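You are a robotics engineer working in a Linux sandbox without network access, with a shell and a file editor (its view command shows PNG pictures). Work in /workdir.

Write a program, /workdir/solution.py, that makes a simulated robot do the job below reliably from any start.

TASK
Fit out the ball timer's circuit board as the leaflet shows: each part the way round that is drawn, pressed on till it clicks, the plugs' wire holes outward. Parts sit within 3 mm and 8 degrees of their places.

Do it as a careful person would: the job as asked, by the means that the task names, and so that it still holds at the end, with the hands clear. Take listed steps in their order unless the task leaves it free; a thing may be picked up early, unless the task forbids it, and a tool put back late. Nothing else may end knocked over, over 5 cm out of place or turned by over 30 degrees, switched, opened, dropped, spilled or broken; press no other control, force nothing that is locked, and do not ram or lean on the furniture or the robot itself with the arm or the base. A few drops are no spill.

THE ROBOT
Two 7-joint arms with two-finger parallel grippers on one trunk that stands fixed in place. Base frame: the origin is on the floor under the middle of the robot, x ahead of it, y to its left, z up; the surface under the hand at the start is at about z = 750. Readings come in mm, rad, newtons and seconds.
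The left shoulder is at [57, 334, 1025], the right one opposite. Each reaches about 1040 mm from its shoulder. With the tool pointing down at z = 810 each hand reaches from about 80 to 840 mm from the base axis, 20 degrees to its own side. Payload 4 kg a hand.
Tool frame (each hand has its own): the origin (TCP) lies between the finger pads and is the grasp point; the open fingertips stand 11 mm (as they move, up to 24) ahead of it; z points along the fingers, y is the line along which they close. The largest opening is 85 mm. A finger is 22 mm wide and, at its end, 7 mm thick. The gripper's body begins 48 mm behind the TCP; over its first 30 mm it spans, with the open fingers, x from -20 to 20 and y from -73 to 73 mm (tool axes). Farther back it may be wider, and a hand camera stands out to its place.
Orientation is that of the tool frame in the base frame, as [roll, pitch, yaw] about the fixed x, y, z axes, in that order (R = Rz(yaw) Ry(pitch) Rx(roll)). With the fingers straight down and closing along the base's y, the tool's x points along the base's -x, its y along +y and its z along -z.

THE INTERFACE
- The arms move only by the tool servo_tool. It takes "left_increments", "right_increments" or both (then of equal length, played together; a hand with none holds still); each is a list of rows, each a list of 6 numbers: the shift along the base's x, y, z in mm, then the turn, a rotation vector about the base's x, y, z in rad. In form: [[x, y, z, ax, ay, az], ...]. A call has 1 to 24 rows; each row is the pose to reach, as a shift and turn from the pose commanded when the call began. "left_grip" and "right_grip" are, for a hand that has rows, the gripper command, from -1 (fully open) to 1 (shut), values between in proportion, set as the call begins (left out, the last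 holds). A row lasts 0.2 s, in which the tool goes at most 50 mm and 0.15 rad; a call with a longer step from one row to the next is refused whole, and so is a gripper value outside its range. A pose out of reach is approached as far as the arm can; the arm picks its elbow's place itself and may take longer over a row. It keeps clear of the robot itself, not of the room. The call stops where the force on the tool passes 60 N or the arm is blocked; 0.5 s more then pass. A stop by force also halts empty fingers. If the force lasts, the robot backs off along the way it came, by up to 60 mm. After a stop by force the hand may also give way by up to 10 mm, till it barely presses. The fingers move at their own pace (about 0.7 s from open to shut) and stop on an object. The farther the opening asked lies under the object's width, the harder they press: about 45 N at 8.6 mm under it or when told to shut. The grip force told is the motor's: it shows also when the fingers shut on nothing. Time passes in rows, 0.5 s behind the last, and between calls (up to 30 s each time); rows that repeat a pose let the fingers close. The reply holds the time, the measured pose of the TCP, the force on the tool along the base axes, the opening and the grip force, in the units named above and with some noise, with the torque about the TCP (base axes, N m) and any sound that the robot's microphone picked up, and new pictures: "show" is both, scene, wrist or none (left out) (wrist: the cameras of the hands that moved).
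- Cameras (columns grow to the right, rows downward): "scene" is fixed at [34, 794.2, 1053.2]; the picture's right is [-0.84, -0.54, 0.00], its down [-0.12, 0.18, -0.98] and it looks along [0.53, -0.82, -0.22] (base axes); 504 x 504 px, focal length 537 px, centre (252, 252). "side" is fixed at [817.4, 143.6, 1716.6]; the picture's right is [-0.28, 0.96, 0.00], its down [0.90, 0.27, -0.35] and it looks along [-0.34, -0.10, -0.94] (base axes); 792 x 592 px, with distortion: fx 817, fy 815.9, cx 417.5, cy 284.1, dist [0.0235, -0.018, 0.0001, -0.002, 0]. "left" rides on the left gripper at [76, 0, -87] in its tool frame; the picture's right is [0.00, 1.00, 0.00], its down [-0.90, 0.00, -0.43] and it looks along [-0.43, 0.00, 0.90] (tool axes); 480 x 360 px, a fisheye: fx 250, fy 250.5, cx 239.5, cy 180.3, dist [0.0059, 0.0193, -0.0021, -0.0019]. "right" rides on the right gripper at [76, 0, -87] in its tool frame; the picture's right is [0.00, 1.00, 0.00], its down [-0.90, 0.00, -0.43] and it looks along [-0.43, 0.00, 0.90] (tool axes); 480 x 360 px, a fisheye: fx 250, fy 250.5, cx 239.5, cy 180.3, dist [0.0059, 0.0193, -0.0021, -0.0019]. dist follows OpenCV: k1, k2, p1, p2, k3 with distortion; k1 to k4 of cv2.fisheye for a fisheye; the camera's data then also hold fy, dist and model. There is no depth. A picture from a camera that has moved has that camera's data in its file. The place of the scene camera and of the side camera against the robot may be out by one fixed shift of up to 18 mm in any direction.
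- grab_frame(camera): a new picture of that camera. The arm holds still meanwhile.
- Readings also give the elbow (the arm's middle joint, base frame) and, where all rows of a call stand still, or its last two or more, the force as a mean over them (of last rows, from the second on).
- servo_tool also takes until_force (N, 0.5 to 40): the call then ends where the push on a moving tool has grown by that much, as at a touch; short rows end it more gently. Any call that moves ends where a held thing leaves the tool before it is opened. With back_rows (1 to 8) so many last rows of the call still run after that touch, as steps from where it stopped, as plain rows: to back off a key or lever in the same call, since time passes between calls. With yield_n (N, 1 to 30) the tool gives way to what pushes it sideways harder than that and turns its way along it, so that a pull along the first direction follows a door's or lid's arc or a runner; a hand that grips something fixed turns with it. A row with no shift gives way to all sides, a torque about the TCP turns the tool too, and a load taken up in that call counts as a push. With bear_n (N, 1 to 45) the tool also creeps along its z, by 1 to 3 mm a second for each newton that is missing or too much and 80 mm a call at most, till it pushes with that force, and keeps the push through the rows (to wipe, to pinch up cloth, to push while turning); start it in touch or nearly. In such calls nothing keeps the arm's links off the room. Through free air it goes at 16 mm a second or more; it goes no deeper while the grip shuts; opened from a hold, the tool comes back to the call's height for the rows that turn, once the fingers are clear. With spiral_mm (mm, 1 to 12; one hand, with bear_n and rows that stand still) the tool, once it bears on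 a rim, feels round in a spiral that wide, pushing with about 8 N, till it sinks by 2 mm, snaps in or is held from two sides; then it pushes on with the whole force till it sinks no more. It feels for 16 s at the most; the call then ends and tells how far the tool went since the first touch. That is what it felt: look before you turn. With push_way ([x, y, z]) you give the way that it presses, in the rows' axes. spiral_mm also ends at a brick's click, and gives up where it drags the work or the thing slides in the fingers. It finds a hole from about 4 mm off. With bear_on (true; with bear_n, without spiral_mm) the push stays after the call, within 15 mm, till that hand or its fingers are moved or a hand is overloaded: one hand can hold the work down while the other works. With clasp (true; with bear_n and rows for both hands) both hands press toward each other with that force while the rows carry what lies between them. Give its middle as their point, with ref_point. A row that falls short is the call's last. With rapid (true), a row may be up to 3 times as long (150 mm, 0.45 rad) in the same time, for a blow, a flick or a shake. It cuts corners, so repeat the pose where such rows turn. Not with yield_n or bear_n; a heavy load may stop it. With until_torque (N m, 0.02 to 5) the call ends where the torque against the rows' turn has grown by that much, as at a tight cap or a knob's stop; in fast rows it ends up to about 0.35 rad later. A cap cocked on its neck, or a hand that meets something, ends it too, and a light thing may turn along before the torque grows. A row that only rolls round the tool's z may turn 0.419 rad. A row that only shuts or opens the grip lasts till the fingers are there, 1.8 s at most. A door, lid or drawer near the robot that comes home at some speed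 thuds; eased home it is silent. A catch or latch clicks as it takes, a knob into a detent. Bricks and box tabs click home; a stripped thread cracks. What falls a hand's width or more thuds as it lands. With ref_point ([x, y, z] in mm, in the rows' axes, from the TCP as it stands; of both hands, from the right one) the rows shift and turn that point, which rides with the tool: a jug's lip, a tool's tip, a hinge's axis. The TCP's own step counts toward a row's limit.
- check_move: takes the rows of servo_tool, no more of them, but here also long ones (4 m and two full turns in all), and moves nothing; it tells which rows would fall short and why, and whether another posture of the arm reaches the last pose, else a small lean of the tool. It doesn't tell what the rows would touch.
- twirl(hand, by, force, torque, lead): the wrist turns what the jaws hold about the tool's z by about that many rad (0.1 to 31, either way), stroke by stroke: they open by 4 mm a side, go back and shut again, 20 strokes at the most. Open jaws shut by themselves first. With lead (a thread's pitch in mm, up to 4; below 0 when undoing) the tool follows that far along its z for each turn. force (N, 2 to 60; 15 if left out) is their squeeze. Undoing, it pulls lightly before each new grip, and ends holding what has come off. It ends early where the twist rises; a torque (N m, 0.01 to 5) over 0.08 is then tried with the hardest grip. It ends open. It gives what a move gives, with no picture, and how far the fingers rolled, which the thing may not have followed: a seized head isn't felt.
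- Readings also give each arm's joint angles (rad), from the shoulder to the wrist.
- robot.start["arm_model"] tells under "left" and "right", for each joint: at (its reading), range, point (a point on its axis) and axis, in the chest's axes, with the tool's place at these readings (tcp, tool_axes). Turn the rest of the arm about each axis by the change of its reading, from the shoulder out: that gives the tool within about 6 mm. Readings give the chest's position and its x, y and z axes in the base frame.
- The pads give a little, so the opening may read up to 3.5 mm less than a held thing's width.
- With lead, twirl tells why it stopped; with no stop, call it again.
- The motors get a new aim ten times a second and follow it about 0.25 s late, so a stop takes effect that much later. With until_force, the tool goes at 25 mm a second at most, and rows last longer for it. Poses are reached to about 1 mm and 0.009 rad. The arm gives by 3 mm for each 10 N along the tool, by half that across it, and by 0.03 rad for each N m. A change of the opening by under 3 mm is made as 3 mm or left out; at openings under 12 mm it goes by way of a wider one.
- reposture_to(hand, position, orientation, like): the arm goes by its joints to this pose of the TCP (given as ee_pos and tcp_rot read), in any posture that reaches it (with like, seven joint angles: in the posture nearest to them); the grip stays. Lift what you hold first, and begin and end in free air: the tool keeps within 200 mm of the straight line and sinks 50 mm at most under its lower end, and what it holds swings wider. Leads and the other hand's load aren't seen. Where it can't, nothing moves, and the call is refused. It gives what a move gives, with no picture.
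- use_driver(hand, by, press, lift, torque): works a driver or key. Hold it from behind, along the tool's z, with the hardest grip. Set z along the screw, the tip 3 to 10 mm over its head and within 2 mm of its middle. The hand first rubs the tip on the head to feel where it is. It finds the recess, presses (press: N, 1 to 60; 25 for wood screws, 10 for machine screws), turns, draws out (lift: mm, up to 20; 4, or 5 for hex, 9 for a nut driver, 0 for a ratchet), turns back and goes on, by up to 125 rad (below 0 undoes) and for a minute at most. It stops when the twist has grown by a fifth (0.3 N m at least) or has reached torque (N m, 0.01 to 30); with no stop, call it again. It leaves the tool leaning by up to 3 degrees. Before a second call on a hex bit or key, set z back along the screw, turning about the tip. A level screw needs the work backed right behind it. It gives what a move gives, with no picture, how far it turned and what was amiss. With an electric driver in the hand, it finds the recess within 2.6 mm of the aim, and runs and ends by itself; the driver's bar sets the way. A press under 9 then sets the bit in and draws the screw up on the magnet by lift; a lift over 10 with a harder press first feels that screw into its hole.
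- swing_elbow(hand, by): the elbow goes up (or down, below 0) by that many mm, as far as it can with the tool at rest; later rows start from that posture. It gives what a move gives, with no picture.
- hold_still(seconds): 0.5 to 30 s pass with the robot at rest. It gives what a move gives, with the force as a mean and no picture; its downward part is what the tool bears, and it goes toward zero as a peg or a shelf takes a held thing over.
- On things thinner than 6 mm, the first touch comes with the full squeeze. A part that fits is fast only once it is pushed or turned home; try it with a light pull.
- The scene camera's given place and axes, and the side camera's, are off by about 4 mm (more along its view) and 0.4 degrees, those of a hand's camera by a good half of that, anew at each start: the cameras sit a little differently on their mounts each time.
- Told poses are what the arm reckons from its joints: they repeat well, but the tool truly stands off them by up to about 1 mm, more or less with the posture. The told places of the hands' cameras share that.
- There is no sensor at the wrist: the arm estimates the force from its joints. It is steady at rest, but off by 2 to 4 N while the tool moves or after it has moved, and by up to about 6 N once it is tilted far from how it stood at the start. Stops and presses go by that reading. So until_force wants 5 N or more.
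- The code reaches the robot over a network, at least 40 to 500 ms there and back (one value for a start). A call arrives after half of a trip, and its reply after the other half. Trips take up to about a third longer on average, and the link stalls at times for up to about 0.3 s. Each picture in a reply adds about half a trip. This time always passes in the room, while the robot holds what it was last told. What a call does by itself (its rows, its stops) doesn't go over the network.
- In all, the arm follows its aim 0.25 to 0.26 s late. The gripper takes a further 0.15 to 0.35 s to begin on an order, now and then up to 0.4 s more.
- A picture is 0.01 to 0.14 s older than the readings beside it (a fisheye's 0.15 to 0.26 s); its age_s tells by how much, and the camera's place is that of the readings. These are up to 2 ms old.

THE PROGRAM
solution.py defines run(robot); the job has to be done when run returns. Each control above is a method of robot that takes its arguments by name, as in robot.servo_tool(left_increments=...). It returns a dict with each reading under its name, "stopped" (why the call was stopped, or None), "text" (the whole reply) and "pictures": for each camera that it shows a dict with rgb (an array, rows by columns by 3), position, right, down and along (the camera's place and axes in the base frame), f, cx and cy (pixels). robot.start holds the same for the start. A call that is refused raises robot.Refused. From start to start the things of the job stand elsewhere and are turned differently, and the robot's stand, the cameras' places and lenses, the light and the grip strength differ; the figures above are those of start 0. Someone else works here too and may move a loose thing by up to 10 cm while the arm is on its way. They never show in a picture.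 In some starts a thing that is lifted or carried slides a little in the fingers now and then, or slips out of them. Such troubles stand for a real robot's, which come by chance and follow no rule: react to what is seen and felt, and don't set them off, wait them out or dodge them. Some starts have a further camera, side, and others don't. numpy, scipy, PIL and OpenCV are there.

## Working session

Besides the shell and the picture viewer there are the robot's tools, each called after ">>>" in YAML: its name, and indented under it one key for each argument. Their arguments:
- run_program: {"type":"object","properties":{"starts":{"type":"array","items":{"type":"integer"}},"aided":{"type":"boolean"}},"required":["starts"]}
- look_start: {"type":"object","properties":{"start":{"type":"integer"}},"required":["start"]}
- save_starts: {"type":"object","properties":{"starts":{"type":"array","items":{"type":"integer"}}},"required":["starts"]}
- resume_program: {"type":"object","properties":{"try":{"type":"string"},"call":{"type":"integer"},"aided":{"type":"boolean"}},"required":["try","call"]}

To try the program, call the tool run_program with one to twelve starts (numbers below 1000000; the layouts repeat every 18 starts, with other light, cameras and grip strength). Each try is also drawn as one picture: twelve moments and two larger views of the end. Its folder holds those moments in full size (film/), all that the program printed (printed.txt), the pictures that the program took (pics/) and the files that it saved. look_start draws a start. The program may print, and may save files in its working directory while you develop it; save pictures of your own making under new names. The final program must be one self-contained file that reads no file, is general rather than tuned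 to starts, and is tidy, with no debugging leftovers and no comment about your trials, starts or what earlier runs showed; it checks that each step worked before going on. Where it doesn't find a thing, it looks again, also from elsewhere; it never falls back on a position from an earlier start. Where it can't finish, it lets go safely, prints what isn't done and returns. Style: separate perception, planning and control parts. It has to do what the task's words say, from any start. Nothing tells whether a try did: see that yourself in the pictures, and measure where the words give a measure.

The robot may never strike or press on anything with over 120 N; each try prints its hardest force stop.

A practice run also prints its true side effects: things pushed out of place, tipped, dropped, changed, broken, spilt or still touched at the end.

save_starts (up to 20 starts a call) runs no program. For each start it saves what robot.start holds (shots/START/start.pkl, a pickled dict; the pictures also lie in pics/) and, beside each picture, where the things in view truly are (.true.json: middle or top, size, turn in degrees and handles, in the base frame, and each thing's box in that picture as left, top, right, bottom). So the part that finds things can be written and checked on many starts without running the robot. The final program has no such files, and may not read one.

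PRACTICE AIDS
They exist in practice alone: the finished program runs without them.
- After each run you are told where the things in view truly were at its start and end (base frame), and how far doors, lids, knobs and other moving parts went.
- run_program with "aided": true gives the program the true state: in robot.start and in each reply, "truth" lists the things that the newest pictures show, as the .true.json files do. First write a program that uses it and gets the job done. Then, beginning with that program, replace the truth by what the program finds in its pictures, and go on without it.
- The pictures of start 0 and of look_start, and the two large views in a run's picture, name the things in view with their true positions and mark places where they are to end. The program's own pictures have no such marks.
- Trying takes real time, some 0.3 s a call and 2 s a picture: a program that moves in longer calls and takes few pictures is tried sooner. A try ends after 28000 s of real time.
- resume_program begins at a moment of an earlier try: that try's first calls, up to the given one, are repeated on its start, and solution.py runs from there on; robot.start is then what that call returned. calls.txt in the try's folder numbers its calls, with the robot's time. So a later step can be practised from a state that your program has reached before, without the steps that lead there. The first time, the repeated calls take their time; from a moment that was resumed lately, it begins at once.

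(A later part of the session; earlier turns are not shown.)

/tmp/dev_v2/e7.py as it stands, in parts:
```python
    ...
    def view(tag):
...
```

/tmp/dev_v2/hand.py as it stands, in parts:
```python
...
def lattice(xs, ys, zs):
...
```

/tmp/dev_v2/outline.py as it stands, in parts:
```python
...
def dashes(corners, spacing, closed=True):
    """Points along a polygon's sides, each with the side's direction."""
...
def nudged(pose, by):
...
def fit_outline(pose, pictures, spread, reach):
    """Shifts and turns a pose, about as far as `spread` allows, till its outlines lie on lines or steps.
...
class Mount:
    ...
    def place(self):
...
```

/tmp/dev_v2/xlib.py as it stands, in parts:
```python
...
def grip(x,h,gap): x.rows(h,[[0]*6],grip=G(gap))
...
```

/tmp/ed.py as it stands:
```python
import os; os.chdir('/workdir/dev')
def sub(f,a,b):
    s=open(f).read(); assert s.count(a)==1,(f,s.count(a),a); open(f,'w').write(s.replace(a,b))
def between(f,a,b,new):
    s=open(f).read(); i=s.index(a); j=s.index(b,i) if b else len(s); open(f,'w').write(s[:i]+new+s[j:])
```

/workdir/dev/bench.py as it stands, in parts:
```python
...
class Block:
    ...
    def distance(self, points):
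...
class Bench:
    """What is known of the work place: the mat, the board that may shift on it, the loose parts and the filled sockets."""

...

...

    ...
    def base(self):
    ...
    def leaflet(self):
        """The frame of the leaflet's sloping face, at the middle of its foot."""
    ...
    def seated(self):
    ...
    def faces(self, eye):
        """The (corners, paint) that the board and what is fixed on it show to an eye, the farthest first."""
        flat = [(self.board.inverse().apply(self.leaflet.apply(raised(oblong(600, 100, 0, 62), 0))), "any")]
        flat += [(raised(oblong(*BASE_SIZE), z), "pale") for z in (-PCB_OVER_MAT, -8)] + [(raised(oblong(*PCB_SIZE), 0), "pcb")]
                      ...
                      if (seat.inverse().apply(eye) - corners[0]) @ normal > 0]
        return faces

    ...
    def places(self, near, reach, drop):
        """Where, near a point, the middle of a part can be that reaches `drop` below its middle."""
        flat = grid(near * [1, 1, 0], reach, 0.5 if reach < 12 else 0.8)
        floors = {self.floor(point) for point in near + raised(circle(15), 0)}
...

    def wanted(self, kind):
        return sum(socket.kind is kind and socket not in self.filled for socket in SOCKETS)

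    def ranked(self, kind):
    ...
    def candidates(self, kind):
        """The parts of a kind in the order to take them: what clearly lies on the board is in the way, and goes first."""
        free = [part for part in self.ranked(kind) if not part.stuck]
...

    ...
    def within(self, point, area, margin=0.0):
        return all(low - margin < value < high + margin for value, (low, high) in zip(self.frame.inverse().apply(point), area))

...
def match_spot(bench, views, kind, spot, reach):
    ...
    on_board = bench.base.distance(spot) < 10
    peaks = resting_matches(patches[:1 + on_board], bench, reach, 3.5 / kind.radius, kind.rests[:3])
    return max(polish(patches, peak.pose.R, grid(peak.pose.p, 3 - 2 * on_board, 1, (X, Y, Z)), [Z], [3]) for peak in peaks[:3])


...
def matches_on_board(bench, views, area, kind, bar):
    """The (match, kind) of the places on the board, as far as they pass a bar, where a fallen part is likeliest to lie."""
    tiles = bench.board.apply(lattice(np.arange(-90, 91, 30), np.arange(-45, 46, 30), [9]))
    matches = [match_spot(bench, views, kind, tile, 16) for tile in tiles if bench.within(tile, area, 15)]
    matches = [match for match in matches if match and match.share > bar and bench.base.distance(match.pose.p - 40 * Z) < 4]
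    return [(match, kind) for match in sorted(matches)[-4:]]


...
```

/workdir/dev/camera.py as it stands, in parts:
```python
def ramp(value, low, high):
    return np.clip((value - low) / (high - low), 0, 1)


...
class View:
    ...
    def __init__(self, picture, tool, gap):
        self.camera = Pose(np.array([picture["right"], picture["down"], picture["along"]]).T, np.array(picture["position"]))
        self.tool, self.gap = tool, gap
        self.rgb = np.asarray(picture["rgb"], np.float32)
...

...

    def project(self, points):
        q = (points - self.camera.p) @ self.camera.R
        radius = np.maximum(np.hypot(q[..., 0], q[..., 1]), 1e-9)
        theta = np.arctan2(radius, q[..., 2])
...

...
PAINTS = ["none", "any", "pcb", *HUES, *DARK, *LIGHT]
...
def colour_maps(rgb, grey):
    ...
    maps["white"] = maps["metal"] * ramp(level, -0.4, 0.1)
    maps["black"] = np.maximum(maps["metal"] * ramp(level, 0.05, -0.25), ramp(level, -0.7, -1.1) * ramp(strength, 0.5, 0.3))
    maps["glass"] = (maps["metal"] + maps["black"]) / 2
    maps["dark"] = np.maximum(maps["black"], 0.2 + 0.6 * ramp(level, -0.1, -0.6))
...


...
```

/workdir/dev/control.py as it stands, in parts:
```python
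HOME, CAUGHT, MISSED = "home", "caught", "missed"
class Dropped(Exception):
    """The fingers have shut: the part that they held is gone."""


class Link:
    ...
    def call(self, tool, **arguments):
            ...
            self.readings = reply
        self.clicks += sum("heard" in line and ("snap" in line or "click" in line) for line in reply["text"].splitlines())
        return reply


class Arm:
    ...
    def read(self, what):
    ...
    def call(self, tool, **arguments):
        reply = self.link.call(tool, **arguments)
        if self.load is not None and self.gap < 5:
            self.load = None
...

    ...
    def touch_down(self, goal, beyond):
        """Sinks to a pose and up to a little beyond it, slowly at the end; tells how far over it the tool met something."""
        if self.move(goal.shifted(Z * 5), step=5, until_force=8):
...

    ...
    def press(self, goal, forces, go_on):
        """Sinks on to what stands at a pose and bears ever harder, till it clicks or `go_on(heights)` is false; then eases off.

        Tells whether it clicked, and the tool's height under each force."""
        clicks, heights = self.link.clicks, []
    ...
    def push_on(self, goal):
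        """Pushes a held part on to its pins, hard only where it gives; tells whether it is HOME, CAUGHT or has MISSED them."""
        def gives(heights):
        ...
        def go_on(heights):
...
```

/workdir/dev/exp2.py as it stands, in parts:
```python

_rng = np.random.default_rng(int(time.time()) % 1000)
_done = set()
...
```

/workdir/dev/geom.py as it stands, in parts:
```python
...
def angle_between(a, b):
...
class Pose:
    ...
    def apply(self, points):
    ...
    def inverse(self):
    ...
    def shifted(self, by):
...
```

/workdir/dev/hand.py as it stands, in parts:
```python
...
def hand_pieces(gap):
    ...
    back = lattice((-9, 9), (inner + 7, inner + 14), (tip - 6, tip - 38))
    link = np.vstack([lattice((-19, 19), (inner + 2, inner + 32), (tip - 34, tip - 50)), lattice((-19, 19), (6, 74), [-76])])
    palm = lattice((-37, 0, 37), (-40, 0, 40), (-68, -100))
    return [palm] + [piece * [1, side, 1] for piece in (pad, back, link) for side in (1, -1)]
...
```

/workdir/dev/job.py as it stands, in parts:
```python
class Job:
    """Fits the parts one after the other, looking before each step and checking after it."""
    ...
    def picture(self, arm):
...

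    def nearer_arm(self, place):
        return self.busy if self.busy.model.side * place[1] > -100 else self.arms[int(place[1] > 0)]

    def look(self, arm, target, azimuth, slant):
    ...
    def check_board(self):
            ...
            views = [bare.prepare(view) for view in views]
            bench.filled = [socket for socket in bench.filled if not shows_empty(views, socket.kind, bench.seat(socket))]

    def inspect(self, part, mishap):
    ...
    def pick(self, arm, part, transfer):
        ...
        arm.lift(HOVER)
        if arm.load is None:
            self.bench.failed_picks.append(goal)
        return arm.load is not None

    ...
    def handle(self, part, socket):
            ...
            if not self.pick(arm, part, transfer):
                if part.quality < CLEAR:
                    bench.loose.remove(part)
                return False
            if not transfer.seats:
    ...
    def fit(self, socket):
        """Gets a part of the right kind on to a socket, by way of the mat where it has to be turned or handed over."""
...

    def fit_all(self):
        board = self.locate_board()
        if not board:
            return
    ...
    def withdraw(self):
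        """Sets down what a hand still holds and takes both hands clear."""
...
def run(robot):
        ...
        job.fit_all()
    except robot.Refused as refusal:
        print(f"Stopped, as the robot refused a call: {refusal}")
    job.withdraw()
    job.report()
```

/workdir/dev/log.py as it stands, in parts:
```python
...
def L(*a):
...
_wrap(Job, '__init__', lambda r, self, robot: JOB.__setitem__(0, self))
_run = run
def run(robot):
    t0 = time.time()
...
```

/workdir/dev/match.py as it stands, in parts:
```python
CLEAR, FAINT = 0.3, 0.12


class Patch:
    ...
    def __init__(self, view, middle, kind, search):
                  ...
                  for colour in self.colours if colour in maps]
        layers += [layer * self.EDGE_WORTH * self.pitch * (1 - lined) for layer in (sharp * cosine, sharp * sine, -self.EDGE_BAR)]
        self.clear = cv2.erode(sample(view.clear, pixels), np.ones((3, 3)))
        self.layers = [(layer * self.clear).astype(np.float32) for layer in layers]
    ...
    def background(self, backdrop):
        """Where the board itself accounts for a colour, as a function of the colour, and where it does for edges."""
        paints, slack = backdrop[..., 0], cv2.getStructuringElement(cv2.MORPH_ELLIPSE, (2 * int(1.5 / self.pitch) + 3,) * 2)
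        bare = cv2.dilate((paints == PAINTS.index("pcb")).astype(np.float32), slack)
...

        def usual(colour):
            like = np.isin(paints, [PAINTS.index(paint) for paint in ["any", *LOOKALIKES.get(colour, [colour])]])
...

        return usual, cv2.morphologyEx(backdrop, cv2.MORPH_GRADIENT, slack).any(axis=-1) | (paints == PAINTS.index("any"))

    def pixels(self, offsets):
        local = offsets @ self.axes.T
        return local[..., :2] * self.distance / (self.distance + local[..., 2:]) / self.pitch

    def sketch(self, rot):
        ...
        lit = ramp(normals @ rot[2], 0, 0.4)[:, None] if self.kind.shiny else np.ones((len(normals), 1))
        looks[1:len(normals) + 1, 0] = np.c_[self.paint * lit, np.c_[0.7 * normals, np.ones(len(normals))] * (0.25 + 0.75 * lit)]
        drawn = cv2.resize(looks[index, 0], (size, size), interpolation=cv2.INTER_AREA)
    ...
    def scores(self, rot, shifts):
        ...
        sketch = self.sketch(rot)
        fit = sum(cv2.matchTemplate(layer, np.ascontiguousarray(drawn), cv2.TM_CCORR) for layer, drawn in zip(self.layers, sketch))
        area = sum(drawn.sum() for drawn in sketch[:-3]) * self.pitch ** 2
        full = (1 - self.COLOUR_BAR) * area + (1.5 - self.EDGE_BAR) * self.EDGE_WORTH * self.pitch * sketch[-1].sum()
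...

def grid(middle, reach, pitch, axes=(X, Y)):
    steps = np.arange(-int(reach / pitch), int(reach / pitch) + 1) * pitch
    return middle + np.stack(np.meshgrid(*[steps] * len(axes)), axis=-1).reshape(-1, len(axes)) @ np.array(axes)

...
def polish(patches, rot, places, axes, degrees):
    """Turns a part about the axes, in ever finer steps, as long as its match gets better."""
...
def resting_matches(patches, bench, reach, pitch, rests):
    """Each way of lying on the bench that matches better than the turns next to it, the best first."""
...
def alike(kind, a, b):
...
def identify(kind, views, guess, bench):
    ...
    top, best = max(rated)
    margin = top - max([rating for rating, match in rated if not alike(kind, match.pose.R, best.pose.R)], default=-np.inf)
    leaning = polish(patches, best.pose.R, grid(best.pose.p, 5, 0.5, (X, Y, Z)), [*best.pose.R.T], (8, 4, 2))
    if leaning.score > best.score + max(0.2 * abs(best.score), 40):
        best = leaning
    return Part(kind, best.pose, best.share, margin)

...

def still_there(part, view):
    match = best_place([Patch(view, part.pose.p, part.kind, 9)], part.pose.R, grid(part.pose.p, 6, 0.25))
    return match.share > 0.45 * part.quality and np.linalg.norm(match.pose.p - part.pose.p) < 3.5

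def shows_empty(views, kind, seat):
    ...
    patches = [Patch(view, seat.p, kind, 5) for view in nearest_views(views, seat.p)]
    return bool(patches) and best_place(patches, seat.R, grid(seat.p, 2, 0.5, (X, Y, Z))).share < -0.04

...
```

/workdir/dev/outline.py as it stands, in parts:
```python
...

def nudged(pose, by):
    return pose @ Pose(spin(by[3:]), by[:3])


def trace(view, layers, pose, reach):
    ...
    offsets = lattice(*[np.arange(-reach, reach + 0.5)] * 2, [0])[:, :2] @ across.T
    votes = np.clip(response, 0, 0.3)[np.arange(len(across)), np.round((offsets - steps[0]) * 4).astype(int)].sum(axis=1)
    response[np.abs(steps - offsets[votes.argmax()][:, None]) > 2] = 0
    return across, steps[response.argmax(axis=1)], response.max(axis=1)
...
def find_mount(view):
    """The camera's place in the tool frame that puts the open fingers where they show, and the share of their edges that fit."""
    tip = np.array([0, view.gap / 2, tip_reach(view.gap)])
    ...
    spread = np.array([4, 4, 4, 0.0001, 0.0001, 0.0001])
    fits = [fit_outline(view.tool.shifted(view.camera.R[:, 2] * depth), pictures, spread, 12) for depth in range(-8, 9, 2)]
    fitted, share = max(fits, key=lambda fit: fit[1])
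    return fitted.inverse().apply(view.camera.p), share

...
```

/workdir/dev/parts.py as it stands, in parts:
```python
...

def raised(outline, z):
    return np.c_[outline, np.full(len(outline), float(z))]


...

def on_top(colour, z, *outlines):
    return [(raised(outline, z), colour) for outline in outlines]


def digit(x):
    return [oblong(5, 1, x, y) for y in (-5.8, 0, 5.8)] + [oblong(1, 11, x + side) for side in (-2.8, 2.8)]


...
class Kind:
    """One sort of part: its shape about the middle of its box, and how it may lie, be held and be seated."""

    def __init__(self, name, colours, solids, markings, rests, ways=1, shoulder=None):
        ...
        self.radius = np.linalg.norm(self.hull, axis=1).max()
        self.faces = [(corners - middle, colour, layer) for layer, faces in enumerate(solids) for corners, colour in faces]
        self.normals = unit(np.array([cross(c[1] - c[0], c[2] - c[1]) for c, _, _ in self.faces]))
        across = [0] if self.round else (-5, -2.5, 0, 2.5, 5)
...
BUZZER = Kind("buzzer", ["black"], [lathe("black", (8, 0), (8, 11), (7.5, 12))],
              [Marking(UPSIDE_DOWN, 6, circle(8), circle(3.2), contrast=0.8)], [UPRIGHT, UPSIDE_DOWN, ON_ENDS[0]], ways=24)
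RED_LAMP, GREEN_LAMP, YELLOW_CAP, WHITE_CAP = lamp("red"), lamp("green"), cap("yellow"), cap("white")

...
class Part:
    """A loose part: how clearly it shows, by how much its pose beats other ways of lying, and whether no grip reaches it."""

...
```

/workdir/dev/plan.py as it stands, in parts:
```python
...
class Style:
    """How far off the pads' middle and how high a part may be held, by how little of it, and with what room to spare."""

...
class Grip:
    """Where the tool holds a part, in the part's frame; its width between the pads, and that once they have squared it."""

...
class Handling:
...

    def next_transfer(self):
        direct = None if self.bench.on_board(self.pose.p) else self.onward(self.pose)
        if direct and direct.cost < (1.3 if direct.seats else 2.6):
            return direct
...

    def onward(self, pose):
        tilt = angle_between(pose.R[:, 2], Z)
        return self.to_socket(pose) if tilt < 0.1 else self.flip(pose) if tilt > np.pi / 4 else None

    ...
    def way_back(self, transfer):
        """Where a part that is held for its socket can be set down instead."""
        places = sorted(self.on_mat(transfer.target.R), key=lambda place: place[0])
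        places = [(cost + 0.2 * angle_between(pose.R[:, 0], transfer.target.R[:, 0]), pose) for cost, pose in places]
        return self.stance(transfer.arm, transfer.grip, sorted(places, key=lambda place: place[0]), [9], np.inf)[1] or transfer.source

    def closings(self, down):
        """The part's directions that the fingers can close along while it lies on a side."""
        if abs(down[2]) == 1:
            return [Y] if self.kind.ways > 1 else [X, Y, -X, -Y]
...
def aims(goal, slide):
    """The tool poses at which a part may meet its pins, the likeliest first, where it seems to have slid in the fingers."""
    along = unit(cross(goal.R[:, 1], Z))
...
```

```bash
cd /workdir/dev; cp -r /workdir/dev /tmp/dev_v3; python3 /tmp/g1.py > /tmp/before; python3 /tmp/c1.py 022_start43 | sed 's/ [0-9]*s / /' >> /tmp/before; cat > /tmp/e.py <<'E'
exec(open('/tmp/ed.py').read())
sub('hand.py','''    link = np.vstack([lattice((-19, 19), (inner + 2, inner + 32), (tip - 34, tip - 50)), lattice((-19, 19), (6, 74), [-76])])''',
'''    link = np.vstack([lattice((-19, 19), (inner + 2, inner + 32), (tip - 34, tip - 50)),
                      lattice((-19, 19), (6, 74), [-76])])''')
sub('parts.py','''        self.faces = [(corners - middle, colour, layer) for layer, faces in enumerate(solids) for corners, colour in faces]''',
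'''        self.faces = [(corners - middle, colour, layer)
                      for layer, faces in enumerate(solids) for corners, colour in faces]''')
sub('parts.py','''contrast=0.8)], [UPRIGHT, UPSIDE_DOWN, ON_ENDS[0]], ways=24)''','''contrast=0.8)],
              [UPRIGHT, UPSIDE_DOWN, ON_ENDS[0]], ways=24)''')
sub('parts.py','''    """A loose part: how clearly it shows, by how much its pose beats other ways of lying, and whether no grip reaches it."""''',
'''    """A loose part: how clearly it shows, by how much its pose beats any other, and whether no grip reaches it."""''')
sub('parts.py','''    """One sort of part: its shape about the middle of its box, and how it may lie, be held and be seated."""
''','''    """One sort of part, with its shape about the middle of its box.

    `rests` are the orientations that it can lie in, `ways` counts the turns about its z that seat alike, and
    `shoulder` is the height up to which its sides can be gripped."""
''')
sub('parts.py','''def raised(outline, z):
''','''def raised(outline, z):
    """A flat outline as points at a height."""
''')
sub('parts.py','''def digit(x):
''','''def digit(x):
    """The bars of one figure on the display."""
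''')
sub('parts.py','''def on_top(colour, z, *outlines):
''','''def on_top(colour, z, *outlines):
    """Flat faces that are painted on at a height."""
''')
sub('camera.py','''        self.camera = Pose(np.array([picture["right"], picture["down"], picture["along"]]).T, np.array(picture["position"]))
''','''        axes = np.array([picture["right"], picture["down"], picture["along"]])
        self.camera = Pose(axes.T, np.array(picture["position"]))
''')
sub('camera.py','''    maps["black"] = np.maximum(maps["metal"] * ramp(level, 0.05, -0.25), ramp(level, -0.7, -1.1) * ramp(strength, 0.5, 0.3))''',
'''    maps["black"] = np.maximum(maps["metal"] * ramp(level, 0.05, -0.25),
                               ramp(level, -0.7, -1.1) * ramp(strength, 0.5, 0.3))''')
sub('camera.py','''def ramp(value, low, high):
''','''def ramp(value, low, high):
    """0 at `low`, 1 at `high`, and in proportion between them."""
''')
sub('camera.py','''    def project(self, points):
''','''    def project(self, points):
        """The pixels at which the fisheye lens shows points."""
''')
sub('outline.py','''    votes = np.clip(response, 0, 0.3)[np.arange(len(across)), np.round((offsets - steps[0]) * 4).astype(int)].sum(axis=1)
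''','''    columns = np.round((offsets - steps[0]) * 4).astype(int)
    votes = np.clip(response, 0, 0.3)[np.arange(len(across)), columns].sum(axis=1)
''')
sub('outline.py','''    """The camera's place in the tool frame that puts the open fingers where they show, and the share of their edges that fit."""''',
'''    """The camera's place on the tool that puts the open fingers where they show, and the share of edges that fit."""''')
sub('outline.py','''    fits = [fit_outline(view.tool.shifted(view.camera.R[:, 2] * depth), pictures, spread, 12) for depth in range(-8, 9, 2)]
    fitted, share = max(fits, key=lambda fit: fit[1])
''','''    guesses = [view.tool.shifted(view.camera.R[:, 2] * depth) for depth in range(-8, 9, 2)]
    fitted, share = max((fit_outline(guess, pictures, spread, 12) for guess in guesses), key=lambda fit: fit[1])
''')
sub('outline.py','''def nudged(pose, by):
''','''def nudged(pose, by):
    """A pose after a shift and a turn (six numbers) along and about its own axes."""
''')
sub('match.py','''        layers += [layer * self.EDGE_WORTH * self.pitch * (1 - lined) for layer in (sharp * cosine, sharp * sine, -self.EDGE_BAR)]''',
'''        layers += [layer * self.EDGE_WORTH * self.pitch * (1 - lined)
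                   for layer in (sharp * cosine, sharp * sine, -self.EDGE_BAR)]''')
between('match.py','        paints, slack = backdrop','        def usual','''        paints = backdrop[..., 0]
        slack = cv2.getStructuringElement(cv2.MORPH_ELLIPSE, (2 * int(1.5 / self.pitch) + 3,) * 2)
        pcb, green = paints == PAINTS.index("pcb"), np.log(np.maximum(self.rgb[..., 1], 1))
        bare = cv2.dilate(pcb.astype(np.float32), slack)
        vivid = ramp(green - np.percentile(green[pcb], 70), 0.15, 0.35) if pcb.any() else 0
        lined = cv2.morphologyEx(backdrop, cv2.MORPH_GRADIENT, slack).any(axis=-1) | (paints == PAINTS.index("any"))

''')
sub('match.py','''        return usual, cv2.morphologyEx(backdrop, cv2.MORPH_GRADIENT, slack).any(axis=-1) | (paints == PAINTS.index("any"))''','''        return usual, lined''')
sub('match.py','''        looks[1:len(normals) + 1, 0] = np.c_[self.paint * lit, np.c_[0.7 * normals, np.ones(len(normals))] * (0.25 + 0.75 * lit)]''',
'''        shading = np.c_[0.7 * normals, np.ones(len(normals))] * (0.25 + 0.75 * lit)
        looks[1:len(normals) + 1, 0] = np.c_[self.paint * lit, shading]''')
sub('match.py','''        fit = sum(cv2.matchTemplate(layer, np.ascontiguousarray(drawn), cv2.TM_CCORR) for layer, drawn in zip(self.layers, sketch))''',
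'''        fit = sum(cv2.matchTemplate(layer, np.ascontiguousarray(drawn), cv2.TM_CCORR)
                  for layer, drawn in zip(self.layers, sketch))''')
sub('match.py','''    margin = top - max([rating for rating, match in rated if not alike(kind, match.pose.R, best.pose.R)], default=-np.inf)
''','''    rivals = [rating for rating, match in rated if not alike(kind, match.pose.R, best.pose.R)]
''')
sub('match.py','return Part(kind, best.pose, best.share, margin)','return Part(kind, best.pose, best.share, top - max(rivals, default=-np.inf))')
sub('match.py','''    def pixels(self, offsets):
''','''    def pixels(self, offsets):
        """Where points show, given and told as offsets from the middle."""
''')
sub('match.py','''def grid(middle, reach, pitch, axes=(X, Y)):
''','''def grid(middle, reach, pitch, axes=(X, Y)):
    """Evenly spaced points round a middle, along some axes."""
''')
sub('match.py','''def still_there(part, view):
''','''def still_there(part, view):
    """Whether a new picture shows a part about where it was, and about as clearly."""
''')
sub('match.py','CLEAR, FAINT = 0.3, 0.12\n',"CLEAR, FAINT = 0.3, 0.12  # shares of a full match at which a part is believed, and at which it is worth a try\n")
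sub('bench.py','''    """What is known of the work place: the mat, the board that may shift on it, the loose parts and the filled sockets."""''',
'''    """What is known of the work place: the mat, the board, the loose parts and the filled sockets.

    `frame` is the board's first pose, which tells where the mat and the leaflet are; `board` follows it as it shifts."""''')
between('bench.py','''        flat = [(self.board.inverse().apply(self.leaflet''','''        return faces''','''        leaflet = self.board.inverse().apply(self.leaflet.apply(raised(oblong(600, 100, 0, 62), 0)))
        plates = [(leaflet, "any"), *on_top("pale", -PCB_OVER_MAT, oblong(*BASE_SIZE)),
                  *on_top("pale", -8, oblong(*BASE_SIZE)), *on_top("pcb", 0, oblong(*PCB_SIZE))]
        flat = [(dashes(corners, 4)[:, :3], paint) for corners, paint in plates]
        for paint, scale, heights in (("white", 1, [0]), ("black", 0.9, [0, SEAT_HEIGHT]), ("pins", 0.3, [6])):
            flat += [(raised(socket.outline * scale + [socket.x, socket.y], z), paint)
                     for socket in SOCKETS for z in heights]
        faces = [(self.board.apply(corners), paint) for corners, paint in flat]
        for socket in sorted(self.filled, key=lambda socket: -np.linalg.norm(self.seat(socket).p - eye)):
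            seat, kind = self.seat(socket), socket.kind
            faces += [(seat.apply(corners), paint) for (corners, paint, _), normal in zip(kind.faces, kind.normals)
                      if (seat.inverse().apply(eye) - corners[0]) @ normal > 0]
''')
sub('bench.py','''"""The parts of a kind in the order to take them: what clearly lies on the board is in the way, and goes first."""''',
'''"""The parts of a kind in the order to take them: one that lies on the board is in the way, and goes first."""''')
sub('bench.py','''        return all(low - margin < value < high + margin for value, (low, high) in zip(self.frame.inverse().apply(point), area))''',
'''        local = self.frame.inverse().apply(point)
        return all(low - margin < value < high + margin for value, (low, high) in zip(local, area))''')
sub('bench.py','''    return max(polish(patches, peak.pose.R, grid(peak.pose.p, 3 - 2 * on_board, 1, (X, Y, Z)), [Z], [3]) for peak in peaks[:3])''',
'''    slack = 1 if on_board else 3
    return max(polish(patches, peak.pose.R, grid(peak.pose.p, slack, 1, (X, Y, Z)), [Z], [3]) for peak in peaks[:3])''')
sub('bench.py','''    peaks = resting_matches(patches[:1 + on_board], bench''','''    peaks = resting_matches(patches if on_board else patches[:1], bench''')
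sub('bench.py','''"""The (match, kind) of the places on the board, as far as they pass a bar, where a fallen part is likeliest to lie."""''',
'''"""The (match, kind) of the likeliest places for a part that fell on the board, as far as they pass a bar."""''')
sub('bench.py','''    matches = [match for match in matches if match and match.share > bar and bench.base.distance(match.pose.p - 40 * Z) < 4]''',
'''    matches = [match for match in matches
               if match and match.share > bar and bench.base.distance(match.pose.p - 40 * Z) < 4]''')
sub('bench.py','''    def wanted(self, kind):
''','''    def wanted(self, kind):
        """How many sockets still wait for a part of a kind."""
''')
sub('plan.py','''"""How far off the pads' middle and how high a part may be held, by how little of it, and with what room to spare."""''',
'''"""How far off the pads' middle, how high and by how little a part may be held, and with what room to spare."""''')
sub('plan.py','''"""Where the tool holds a part, in the part's frame; its width between the pads, and that once they have squared it."""''',
'''"""Where the tool holds a part, in the part's frame; its width between the pads, before and after they square it."""''')
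between('plan.py','''        places = sorted(self.on_mat(transfer.target.R)''','''    def closings(''','''        places = [(cost + 0.2 * angle_between(pose.R[:, 0], transfer.target.R[:, 0]), pose)
                  for cost, pose in self.on_mat(transfer.target.R)]
        places.sort(key=lambda place: place[0])
        return self.stance(transfer.arm, transfer.grip, places, [9], np.inf)[1] or transfer.source

''')
sub('plan.py','''"""The tool poses at which a part may meet its pins, the likeliest first, where it seems to have slid in the fingers."""''',
'''"""The tool poses at which a part may meet its pins, the likeliest first, given its slide in the fingers."""''')
sub('plan.py','''    def next_transfer(self):
''','''    def next_transfer(self):
        """The move to make now: straight on where that is easy, else by way of the mat; None where no grip fits."""
''')
sub('plan.py','''    def onward(self, pose):
''','''    def onward(self, pose):
        """The move that takes an upright part to its socket, or turns a lying one."""
''')
sub('control.py','''        self.clicks += sum("heard" in line and ("snap" in line or "click" in line) for line in reply["text"].splitlines())''',
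'''        sounds = [line for line in reply["text"].splitlines() if "heard" in line]
        self.clicks += sum("snap" in sound or "click" in sound for sound in sounds)''')
sub('control.py','''"""Sinks to a pose and up to a little beyond it, slowly at the end; tells how far over it the tool met something."""''',
'''"""Sinks to a pose and a little beyond, slowly at the end; tells how far over it the tool met something."""''')
sub('control.py','''"""Sinks on to what stands at a pose and bears ever harder, till it clicks or `go_on(heights)` is false; then eases off.

        Tells whether it clicked, and the tool's height under each force."""''','''"""Sinks on to what stands at a pose and bears ever harder, till it clicks or `go_on(heights)` is false.

        It eases off then, and tells whether it clicked and the tool's height under each force."""''')
sub('control.py','''"""Pushes a held part on to its pins, hard only where it gives; tells whether it is HOME, CAUGHT or has MISSED them."""''',
'''"""Pushes a held part on to its pins, hard only where it gives; it ends HOME, CAUGHT on them or has MISSED."""''')
sub('job.py','''            bench.filled = [socket for socket in bench.filled if not shows_empty(views, socket.kind, bench.seat(socket))]''',
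'''            bench.filled = [socket for socket in bench.filled
                            if not shows_empty(views, socket.kind, bench.seat(socket))]''')
sub('job.py','''    def fit_all(self):
''','''    def fit_all(self):
        """Finds the board and the parts, and fills the sockets; a second round takes up what the first one left."""
''')
sub('job.py','''    def nearer_arm(self, place):
''','''    def nearer_arm(self, place):
        """The arm for a look at a place: the busy one, unless that lies well over on the other's side."""
''')
E
python3 /tmp/e.py; for f in geom hand kin parts camera outline match bench plan control job; do awk -v f=$f 'length>120 {print f":"FNR":"length": "$0}' $f.py; done; python3 /tmp/g1.py > /tmp/after; python3 /tmp/c1.py 022_start43 | sed 's/ [0-9]*s / /' >> /tmp/after; diff /tmp/before /tmp/after && echo same; tail -1 /tmp/after
```

```text
bench:41:121:     `frame` is the board's first pose, which tells where the mat and the leaflet are; `board` follows it as it shifts."""
same
start43 0.85 [ 0.54  0.46 -0.83] 0.82 weak dis0.39 gre0.29 FALSE MISSED []
```

```bash
cat > /tmp/e.py <<'E'
exec(open('/tmp/ed.py').read())
sub('bench.py',"`frame` is the board's first pose, which tells where the mat and the leaflet are; `board` follows it as it shifts.","`frame` is the board's first pose, which tells where the mat and the leaflet are; `board` follows its shifts.")
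sub('bench.py',"0.5 if reach < 12 else 0.8","max(0.5, reach / 20)")
sub('job.py','''    except robot.Refused as refusal:
        print(f"Stopped, as the robot refused a call: {refusal}")
    job.withdraw()''','''    except Exception as error:
        print(f"The work was broken off: {error!r}")
    job.withdraw()''')
sub('log.py','''_run = run
''','''_fit_all = Job.fit_all
def _safe(self):
    try: _fit_all(self)
    except Exception: L(traceback.format_exc()[-1500:]); raise
Job.fit_all = _safe
_run = run
''')
E
python3 /tmp/e.py; cd /workdir/dev; sed -i 's/default_rng(int(time.time()) % 1000)/default_rng()/' exp2.py; ./mk.sh; cat exp2.py >> ../solution.py; python3 /tmp/c1.py '022_*'
```

```text
1907 lines
start42 0.89 [ 0.83 -0.35 -0.13] 0.87 13s weak dis0.38 whi0.18 gre0.19 FALSE contr0.25 contr0.12 MISSED []
start43 0.85 [ 0.54  0.46 -0.83] 0.82 14s weak dis0.39 gre0.29 FALSE MISSED []
start47 0.85 [-0.38  0.57  0.87] 0.83 11s weak dis0.37 FALSE contr0.19 MISSED []
start52 0.85 [ 0.79 -0.94 -0.88] 0.85 12s weak dis0.36 FALSE MISSED []
```

>>> run_program:
  starts: [54,55,57,58]
  aided: true

```text
start 54: the program ran to its end; ended at 2678 s after 1195 calls; force stops 0; side effects: none; picture: runs/024_start54/film.png
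truly, at the start (base frame, mm): display module middle [688.0, 306.0, 765.0], turned 96.0 degrees; controller module middle [675.0, -167.0, 764.0], turned -12.0 degrees; relay middle [475.0, 122.0, 765.0], turned 175.0 degrees; relay middle [496.0, -212.0, 765.0], turned 3.0 degrees; red lamp middle [486.0, 75.0, 763.0], turned 31.0 degrees; green lamp middle [532.0, 187.0, 763.0], turned -94.0 degrees; buzzer middle [563.0, 263.0, 763.0], turned 162.0 degrees; speed knob middle [506.0, 17.0, 765.0], turned -92.0 degrees; yellow button cap middle [579.0, 413.0, 755.0], turned 38.0 degrees; white button cap middle [492.0, 219.0, 762.0], turned -159.0 degrees; terminal plug middle [510.0, 101.0, 764.0], turned -83.0 degrees; terminal plug middle [652.0, -254.0, 764.0], turned 42.0 degrees; grey work board middle [590.0, 60.0, 753.0], turned -90.0 degrees; timer circuit board middle [640.0, 60.0, 770.0], turned -90.0 degrees
truly, at the end (base frame, mm): display module middle [676.0, 112.0, 786.0], turned -90.0 degrees; controller module middle [638.0, 112.0, 784.0], turned -90.0 degrees; relay middle [640.0, 20.0, 785.0], turned -87.0 degrees; relay middle [676.0, 20.0, 785.0], turned -91.0 degrees; red lamp middle [676.0, 58.0, 787.0], turned 46.0 degrees; green lamp middle [640.0, 58.0, 787.0], turned 122.0 degrees; buzzer middle [603.0, 18.0, 783.0], turned 167.0 degrees; speed knob middle [603.0, 58.0, 786.0], turned -75.0 degrees; yellow button cap middle [603.0, 130.0, 782.0], turned 0.0 degrees; white button cap middle [603.0, 96.0, 782.0], turned -180.0 degrees; terminal plug middle [628.0, -18.0, 784.0], turned -90.0 degrees; terminal plug middle [670.0, -18.0, 784.0], turned -90.0 degrees
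truly, parts that move: ctrl key slides from 0 (shut) to 2 (open) mm: -0 at the start, -0 to -0 on the way, -0 at the end; fn key slides from 0 (shut) to 2 (open) mm: -0 at the start, -0 to -0 on the way, -0 at the end; alt key slides from 0 (shut) to 2 (open) mm: -0 at the start, -0 to -0 on the way, -0 at the end; left shift key slides from 0 (shut) to 2 (open) mm: -0 at the start, -0 to -0 on the way, -0 at the end; carrying handle turns from 0 (shut) to 90 (open) degrees: 0 at the start, 0 to 0 on the way, 0 at the end; space key slides from 0 (shut) to 2 (open) mm: -0 at the start, -0 to -0 on the way, -0 at the end; left arrow key slides from 0 (shut) to 2 (open) mm: -0 at the start, -0 to -0 on the way, -0 at the end; up arrow key slides from 0 (shut) to 2 (open) mm: -0 at the start, -0 to -0 on the way, -0 at the end
All parts are fitted.

start 55: the program ran to its end; ended at 1996 s after 858 calls; force stops 0; side effects: none; picture: runs/024_start55/film.png
truly, at the start (base frame, mm): display module middle [634.0, 262.0, 763.0], turned 23.0 degrees; controller module middle [597.0, -319.0, 764.0], turned 14.0 degrees; relay middle [547.0, -368.0, 765.0], turned 96.0 degrees; relay middle [596.0, -195.0, 765.0], turned 30.0 degrees; red lamp middle [647.0, 194.0, 763.0], turned -4.0 degrees; green lamp middle [555.0, -406.0, 763.0], turned 14.0 degrees; buzzer middle [588.0, -123.0, 763.0], turned -124.0 degrees; speed knob middle [547.0, 146.0, 765.0], turned 88.0 degrees; yellow button cap middle [607.0, -245.0, 762.0], turned 52.0 degrees; white button cap middle [605.0, -25.0, 762.0], turned 58.0 degrees; terminal plug middle [624.0, -278.0, 764.0], turned -51.0 degrees; terminal plug middle [746.0, -263.0, 764.0], turned 130.0 degrees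; grey work board middle [640.0, -90.0, 753.0], turned -90.0 degrees; timer circuit board middle [690.0, -90.0, 770.0], turned -90.0 degrees; ctrl key middle [865.0, 390.0, 854.0], slid to -0.0 (shut 0.0, open 2.0); fn key middle [877.0, 373.0, 854.0], slid to -0.0 (shut 0.0, open 2.0)
truly, at the end (base frame, mm): display module middle [726.0, -38.0, 786.0], turned -91.0 degrees; controller module middle [688.0, -38.0, 785.0], turned -90.0 degrees; relay middle [726.0, -130.0, 785.0], turned -90.0 degrees; relay middle [690.0, -130.0, 785.0], turned -90.0 degrees; red lamp middle [726.0, -92.0, 787.0], turned -148.0 degrees; green lamp middle [690.0, -92.0, 787.0], turned -121.0 degrees; buzzer middle [653.0, -132.0, 783.0], turned 61.0 degrees; speed knob middle [653.0, -92.0, 786.0], turned -159.0 degrees; yellow button cap middle [653.0, -20.0, 782.0], turned 90.0 degrees; white button cap middle [653.0, -54.0, 782.0], turned -90.0 degrees; terminal plug middle [720.0, -168.0, 784.0], turned -89.0 degrees; terminal plug middle [678.0, -168.0, 785.0], turned -90.0 degrees; cardboard sheet middle [620.0, 632.0, 751.0], turned -82.0 degrees
truly, parts that move: ctrl key slides from 0 (shut) to 2 (open) mm: -0 at the start, -0 to -0 on the way, -0 at the end; fn key slides from 0 (shut) to 2 (open) mm: -0 at the start, -0 to -0 on the way, -0 at the end; alt key slides from 0 (shut) to 2 (open) mm: -0 at the start, -0 to -0 on the way, -0 at the end; left shift key slides from 0 (shut) to 2 (open) mm: -0 at the start, -0 to -0 on the way, -0 at the end; carrying handle turns from 0 (shut) to 90 (open) degrees: 0 at the start, 0 to 0 on the way, 0 at the end; right arrow key slides from 0 (shut) to 2 (open) mm: -0 at the start, -0 to -0 on the way, -0 at the end
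All parts are fitted.

start 57: the program ran to its end; ended at 2494 s after 1125 calls; force stops 0; side effects: none; picture: runs/024_start57/film.png
truly, at the start (base frame, mm): display module middle [748.0, 374.0, 765.0], turned -70.0 degrees; controller module middle [711.0, -166.0, 764.0], turned 1.0 degrees; relay middle [673.0, 129.0, 765.0], turned -32.0 degrees; relay middle [700.0, -248.0, 765.0], turned -174.0 degrees; red lamp middle [704.0, 307.0, 763.0], turned 7.0 degrees; green lamp middle [659.0, -201.0, 763.0], turned 16.0 degrees; buzzer middle [617.0, 320.0, 763.0], turned 43.0 degrees; speed knob middle [690.0, 396.0, 765.0], turned 158.0 degrees; yellow button cap middle [618.0, 272.0, 762.0], turned 108.0 degrees; white button cap middle [792.0, 288.0, 762.0], turned 139.0 degrees; terminal plug middle [746.0, -294.0, 757.0], turned 145.0 degrees; terminal plug middle [640.0, -24.0, 764.0], turned 124.0 degrees; grey work board middle [740.0, 60.0, 753.0], turned -90.0 degrees; timer circuit board middle [790.0, 60.0, 770.0], turned -90.0 degrees
truly, at the end (base frame, mm): display module middle [826.0, 112.0, 786.0], turned -90.0 degrees; controller module middle [788.0, 112.0, 784.0], turned -89.0 degrees; relay middle [826.0, 20.0, 785.0], turned -90.0 degrees; relay middle [790.0, 20.0, 785.0], turned -90.0 degrees; red lamp middle [826.0, 58.0, 787.0], turned 73.0 degrees; green lamp middle [790.0, 58.0, 787.0], turned -78.0 degrees; buzzer middle [753.0, 18.0, 783.0], turned 155.0 degrees; speed knob middle [753.0, 58.0, 786.0], turned -132.0 degrees; yellow button cap middle [753.0, 130.0, 782.0], turned 179.0 degrees; white button cap middle [753.0, 96.0, 782.0], turned -179.0 degrees; terminal plug middle [820.0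, -18.0, 784.0], turned -89.0 degrees; terminal plug middle [778.0, -18.0, 784.0], turned -90.0 degrees
truly, parts that move: space key slides from 0 (shut) to 2 (open) mm: -0 at the start, -0 to -0 on the way, -0 at the end; carrying handle turns from 0 (shut) to 90 (open) degrees: 0 at the start, 0 to 0 on the way, 0 at the end; ctrl key slides from 0 (shut) to 2 (open) mm: -0 at the start, -0 to -0 on the way, -0 at the end; fn key slides from 0 (shut) to 2 (open) mm: -0 at the start, -0 to -0 on the way, -0 at the end; alt key slides from 0 (shut) to 2 (open) mm: -0 at the start, -0 to -0 on the way, -0 at the end; left shift key slides from 0 (shut) to 2 (open) mm: -0 at the start, -0 to -0 on the way, -0 at the end; left arrow key slides from 0 (shut) to 2 (open) mm: -0 at the start, -0 to -0 on the way, -0 at the end; up arrow key slides from 0 (shut) to 2 (open) mm: -0 at the start, -0 to -0 on the way, -0 at the end
All parts are fitted.

start 58: the program ran to its end; ended at 2374 s after 982 calls; force stops 0; side effects: none; picture: runs/024_start58/film.png
truly, at the start (base frame, mm): display module middle [540.0, 134.0, 765.0], turned 9.0 degrees; controller module middle [523.0, -274.0, 764.0], turned 102.0 degrees; relay middle [661.0, -208.0, 765.0], turned 28.0 degrees; relay middle [551.0, -85.0, 765.0], turned -27.0 degrees; red lamp middle [532.0, 240.0, 763.0], turned 0.0 degrees; green lamp middle [571.0, -299.0, 763.0], turned -31.0 degrees; buzzer middle [647.0, 326.0, 763.0], turned 11.0 degrees; speed knob middle [699.0, 360.0, 758.0], turned 136.0 degrees; yellow button cap middle [752.0, 286.0, 762.0], turned 101.0 degrees; white button cap middle [597.0, 318.0, 762.0], turned 2.0 degrees; terminal plug middle [680.0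, -130.0, 764.0], turned -174.0 degrees; terminal plug middle [584.0, -149.0, 764.0], turned 94.0 degrees; grey work board middle [640.0, 10.0, 753.0], turned -90.0 degrees; timer circuit board middle [690.0, 10.0, 770.0], turned -90.0 degrees
truly, at the end (base frame, mm): display module middle [726.0, 62.0, 786.0], turned -89.0 degrees; controller module middle [688.0, 62.0, 784.0], turned -90.0 degrees; relay middle [690.0, -30.0, 785.0], turned -90.0 degrees; relay middle [726.0, -30.0, 785.0], turned -89.0 degrees; red lamp middle [726.0, 8.0, 787.0], turned -114.0 degrees; green lamp middle [690.0, 8.0, 787.0], turned 104.0 degrees; buzzer middle [653.0, -32.0, 783.0], turned 130.0 degrees; speed knob middle [653.0, 8.0, 786.0], turned -47.0 degrees; yellow button cap middle [653.0, 80.0, 782.0], turned -180.0 degrees; white button cap middle [653.0, 46.0, 782.0], turned -89.0 degrees; terminal plug middle [678.0, -68.0, 784.0], turned -90.0 degrees; terminal plug middle [720.0, -68.0, 785.0], turned -90.0 degrees
truly, parts that move: left shift key slides from 0 (shut) to 2 (open) mm: -0 at the start, -0 to -0 on the way, -0 at the end; space key slides from 0 (shut) to 2 (open) mm: -0 at the start, -0 to -0 on the way, -0 at the end; carrying handle turns from 0 (shut) to 90 (open) degrees: 0 at the start, 0 to 0 on the way, 0 at the end; caps key slides from 0 (shut) to 2 (open) mm: -0 at the start, -0 to -0 on the way, -0 at the end; ctrl key slides from 0 (shut) to 2 (open) mm: -0 at the start, -0 to -0 on the way, -0 at the end; fn key slides from 0 (shut) to 2 (open) mm: -0 at the start, -0 to -0 on the way, -0 at the end; alt key slides from 0 (shut) to 2 (open) mm: -0 at the start, -0 to -0 on the way, -0 at the end; Z key slides from 0 (shut) to 2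 (open) mm: -0 at the start, -0 to -0 on the way, -0 at the end
All parts are fitted.
```

```bash
cd /workdir/runs; for r in 024_*; do echo "## $r test $(grep -c 'TEST DROP' $r/log.txt) drops $(grep -c 'DROPPED' $r/log.txt) searches $(grep -c SEARCH $r/log.txt) rescue $(grep -c RESCUE $r/log.txt) $(tail -1 $r/log.txt | cut -c1-30)"; grep -E "STOP|FAILED|NONE|TOP|False|CHECK" $r/log.txt | cut -c1-150; done
```

```text
## 024_start54 test 5 drops 10 searches 3 rescue 2 2678 end real 2895 pics 206 [7
198    STOP c82 servo_tool stopped in row 9 (right hand): the held thing left the tool; the commanded pose is now the measured one
198    GO FAILED right [638 112 827] [660 -61 823]
198    SEAT FAILED gap 25.2
717    STOP c272 servo_tool stopped in row 18 (left hand): the held thing left the tool; the commanded pose is now the measured one
935    STOP c361 servo_tool stopped in row 5 (left hand): the held thing left the tool; the commanded pose is now the measured one
1838    STOP c790 servo_tool stopped in row 11 (left hand): the held thing left the tool; the commanded pose is now the measured one
2440    STOP c1081 servo_tool stopped in row 16 (left hand): the held thing left the tool; the commanded pose is now the measured one
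2664 CHECK dis 0.25 con 0.46 rel 0.74 rel 0.65 red 0.46 gre 0.41 spe 0.26 buz 0.09 yel 0.60 whi 0.25 ter 0.60 ter 0.59
## 024_start55 test 6 drops 6 searches 0 rescue 0 1996 end real 2059 pics 127 [7
1983 CHECK dis 0.20 con 0.43 rel 0.77 rel 0.64 red 0.43 gre 0.41 spe 0.26 buz 0.05 yel 0.65 whi 0.24 ter 0.58 ter 0.55
## 024_start57 test 7 drops 7 searches 3 rescue 1 2494 end real 2592 pics 191 [7
749    PICK FAILED gap 36.7
2417    pick #182 False q 0.28 moved [0.0 0.5]
2417    PICK FAILED gap 85.1
2485 CHECK dis 0.25 con 0.47 rel 0.72 rel 0.63 red 0.44 gre 0.42 spe 0.28 buz 0.07 yel 0.62 whi 0.33 ter 0.58 ter 0.46
## 024_start58 test 4 drops 4 searches 2 rescue 0 2374 end real 2439 pics 168 [7
1046    pick #61 False q -0.44 moved [0.0 2.0]
1046    PICK FAILED gap 85.3
1548    home c631 False z [4.0 3.9 3.7 3.4 3.2 -0.9] Fz 6 13 20 26 31 3 side 4 tilt 152 xy [-8.3 2.2] rot 0.3
1571    TOP c644 False z [-0.7 -4.7 -4.8 -4.9 -5.4 -4.8 -4.7] Fz 9 14 26 32 40 5 2 side 3 tilt 98 xy [2.5 2.3] rot 3.5
2359 CHECK dis 0.20 con 0.42 rel 0.73 rel 0.66 red 0.45 gre 0.40 spe 0.31 buz 0.06 yel 0.66 whi 0.26 ter 0.61 ter 0.53
```

```bash
cd /workdir/runs; awk '$1>=1440 && $1<=1720' 024_start58/log.txt | cut -c1-140; echo; awk '$1>=170 && $1<=300' 024_start54/log.txt | cut -c1-120;  echo; awk '$1>=2380 && $1<=2440' 024_start57/log.txt | cut -c1-120
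```

```text
1445    TEST DROP c584 [-70 -47.7 50]
1450    DROPPED at [662 83 855]
1462   ident #97 n2 q -0.13 m 0 err [-12.5 -30.9 32.5] t90/148 y0
1462   NOT THERE [-70 -29.2 9.0] 1.00 LIES [-109 -24.0 -10.1]t148
1476   ident #99 n2 q 0.67 m 7 err [0.9 -0.3 -0.6] t0/148 y0
1483   ident #100 n3 q 0.61 m 2 err [0.7 -0.6 -0.6] t0/148 y0
1499   ident #101 n4 q 0.46 m 8 err [0.9 -1.1 -0.6] t0/148 y0
1506   ident #102 n5 q 0.46 m 12 err [1.2 -0.8 -0.6] t0/148 y0
1506   ident #102 n5 q 0.47 m 13 err [0.9 -1.1 -0.6] t0/148 y0
1506   plan c612 L seat lean 0>0 w13+16 cost 1.5 cover 0.42
1517    pick #103 True q 0.66 moved [0.2 0.8]
1531    board 0.85 yaw -90.1 err [0.8 -0.4 1.1]
1531    seat #104 slide [-1.3 -0.0 -0.8] was err [1.4 -0.4 -2.9] t0/153 y0
1548    home c631 False z [4.0 3.9 3.7 3.4 3.2 -0.9] Fz 6 13 20 26 31 3 side 4 tilt 152 xy [-8.3 2.2] rot 0.3
1571    TOP c644 False z [-0.7 -4.7 -4.8 -4.9 -5.4 -4.8 -4.7] Fz 9 14 26 32 40 5 2 side 3 tilt 98 xy [2.5 2.3] rot 3.5
1582   ident #106 n2 q 0.05 m 1 err [46.5 -28.3 23.2] t92/90 y0
1582   NOT THERE [-72 -44.1 9.0] 1.00 LIES [-93 -78 -12.1]t90
1593   ident #108 n2 q 0.72 m 1 err [0.8 -0.1 1.4] t90/90 y0
1600   ident #109 n3 q 0.72 m 1 err [0.8 0.2 1.4] t90/90 y0
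1614   ident #110 n4 q 0.74 m 0 err [0.8 -0.1 0.9] t90/90 y0
1623   ident #111 n5 q 0.72 m 8 err [0.8 -0.1 1.2] t90/90 y0
1623   ident #111 n5 q 0.71 m 7 err [0.8 -0.1 0.9] t90/90 y0
1623   plan c669 L stage lean 0>0 w13+16 cost 2.5 cover 0.68
1636    pick #112 True q 0.78 moved [0.0 -0.2]
1658    touch -0.9 gap 12.9
1672   ident #114 n2 q 0.79 m 0 err [1.0 -1.1 0.9] t90/90 y0
1686   ident #115 n3 q 0.78 m 0 err [0.8 -1.1 0.7] t90/90 y0
1701   ident #116 n4 q 0.80 m 0 err [0.8 -1.1 1.2] t90/90 y0
1708   ident #117 n5 q 0.81 m 3 err [0.8 -1.1 0.9] t90/90 y0
1708   ident #117 n5 q 0.80 m 3 err [0.8 -1.1 0.7] t90/90 y0
1708   plan c705 L stage lean -20>50 w13+16 cost 2.0 cover 0.44
1715    pick #118 True q 0.85 moved [-0.2 0.2]

175   ident #16 n2 q 0.66 m inf err [-0.6 0.4 0.8] t0/0 y0
175   plan c73 R seat lean 10>10 w45+16 cost 1.1 cover 0.57
187    pick #17 True q 0.63 moved [0.0 0.2]
198    STOP c82 servo_tool stopped in row 9 (right hand): the held thing left the tool; the commanded pose is now the me
198    GO FAILED right [638 112 827] [660 -61 823]
198    SEAT FAILED gap 25.2
202    DROPPED at [505 -75 820]
212   NOT THERE [136 -134 -8.0] 1.00 LIES [151 20.8 -10.5]t0
212   SEARCH
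248    board 0.86 yaw -90.0 err [0.1 0.3 1.1]
268   loose #29 contr0.56 termi0.83 termi0.89 relay0.71 relay0.72 contr0.31[-15.2 56 27.9] speed0.81 green0.82 contr0.27
268   searched LIES [151 19.9 -11.1]t0

2392   ident #181 n2 q 0.82 m 26 err [0.2 0.4 0.8] t0/0 y0
2392   plan c1077 L seat lean -20>-20 w15+16 cost 1.3 cover 0.56
2417    pick #182 False q 0.28 moved [0.0 0.5]
2417    PICK FAILED gap 85.1
2425   ident #184 n2 q 0.76 m 26 err [0.2 0.2 -0.2] t0/0 y0
2425   plan c1089 L seat lean 20>20 w15+16 cost 1.2 cover 0.56
2439    pick #185 True q 0.85 moved [0.0 -1.2]
```

```bash
cat > /tmp/e.py <<'E'
exec(open('/tmp/ed.py').read())
sub('control.py','''        if self.load is not None and self.gap < 5:''','''        if self.load is not None and (self.gap < 5 or "left the tool" in (reply["stopped"] or "")):''')
sub('control.py','''"""The fingers have shut: the part that they held is gone."""''','''"""The part that the fingers held is gone."""''')
sub('job.py','''        if arm.load is None:
            self.bench.failed_picks.append(goal)
''','')
sub('job.py','''                if part.quality < CLEAR:
                    bench.loose.remove(part)
''','''                bench.failed_picks.append(transfer.source @ transfer.grip.pose)
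                if part.quality < CLEAR:
                    bench.loose.remove(part)
''')
sub('match.py','match.share > 0.45 * part.quality','match.share > 0.3 * part.quality')
sub('match.py','"""Whether a new picture shows a part about where it was, and about as clearly."""','"""Whether a new picture shows a part about where it was."""')
sub('match.py','.share < -0.04','.share < -0.05')
E
python3 /tmp/e.py; cd /workdir/dev; ./mk.sh
```

```text
1906 lines
```

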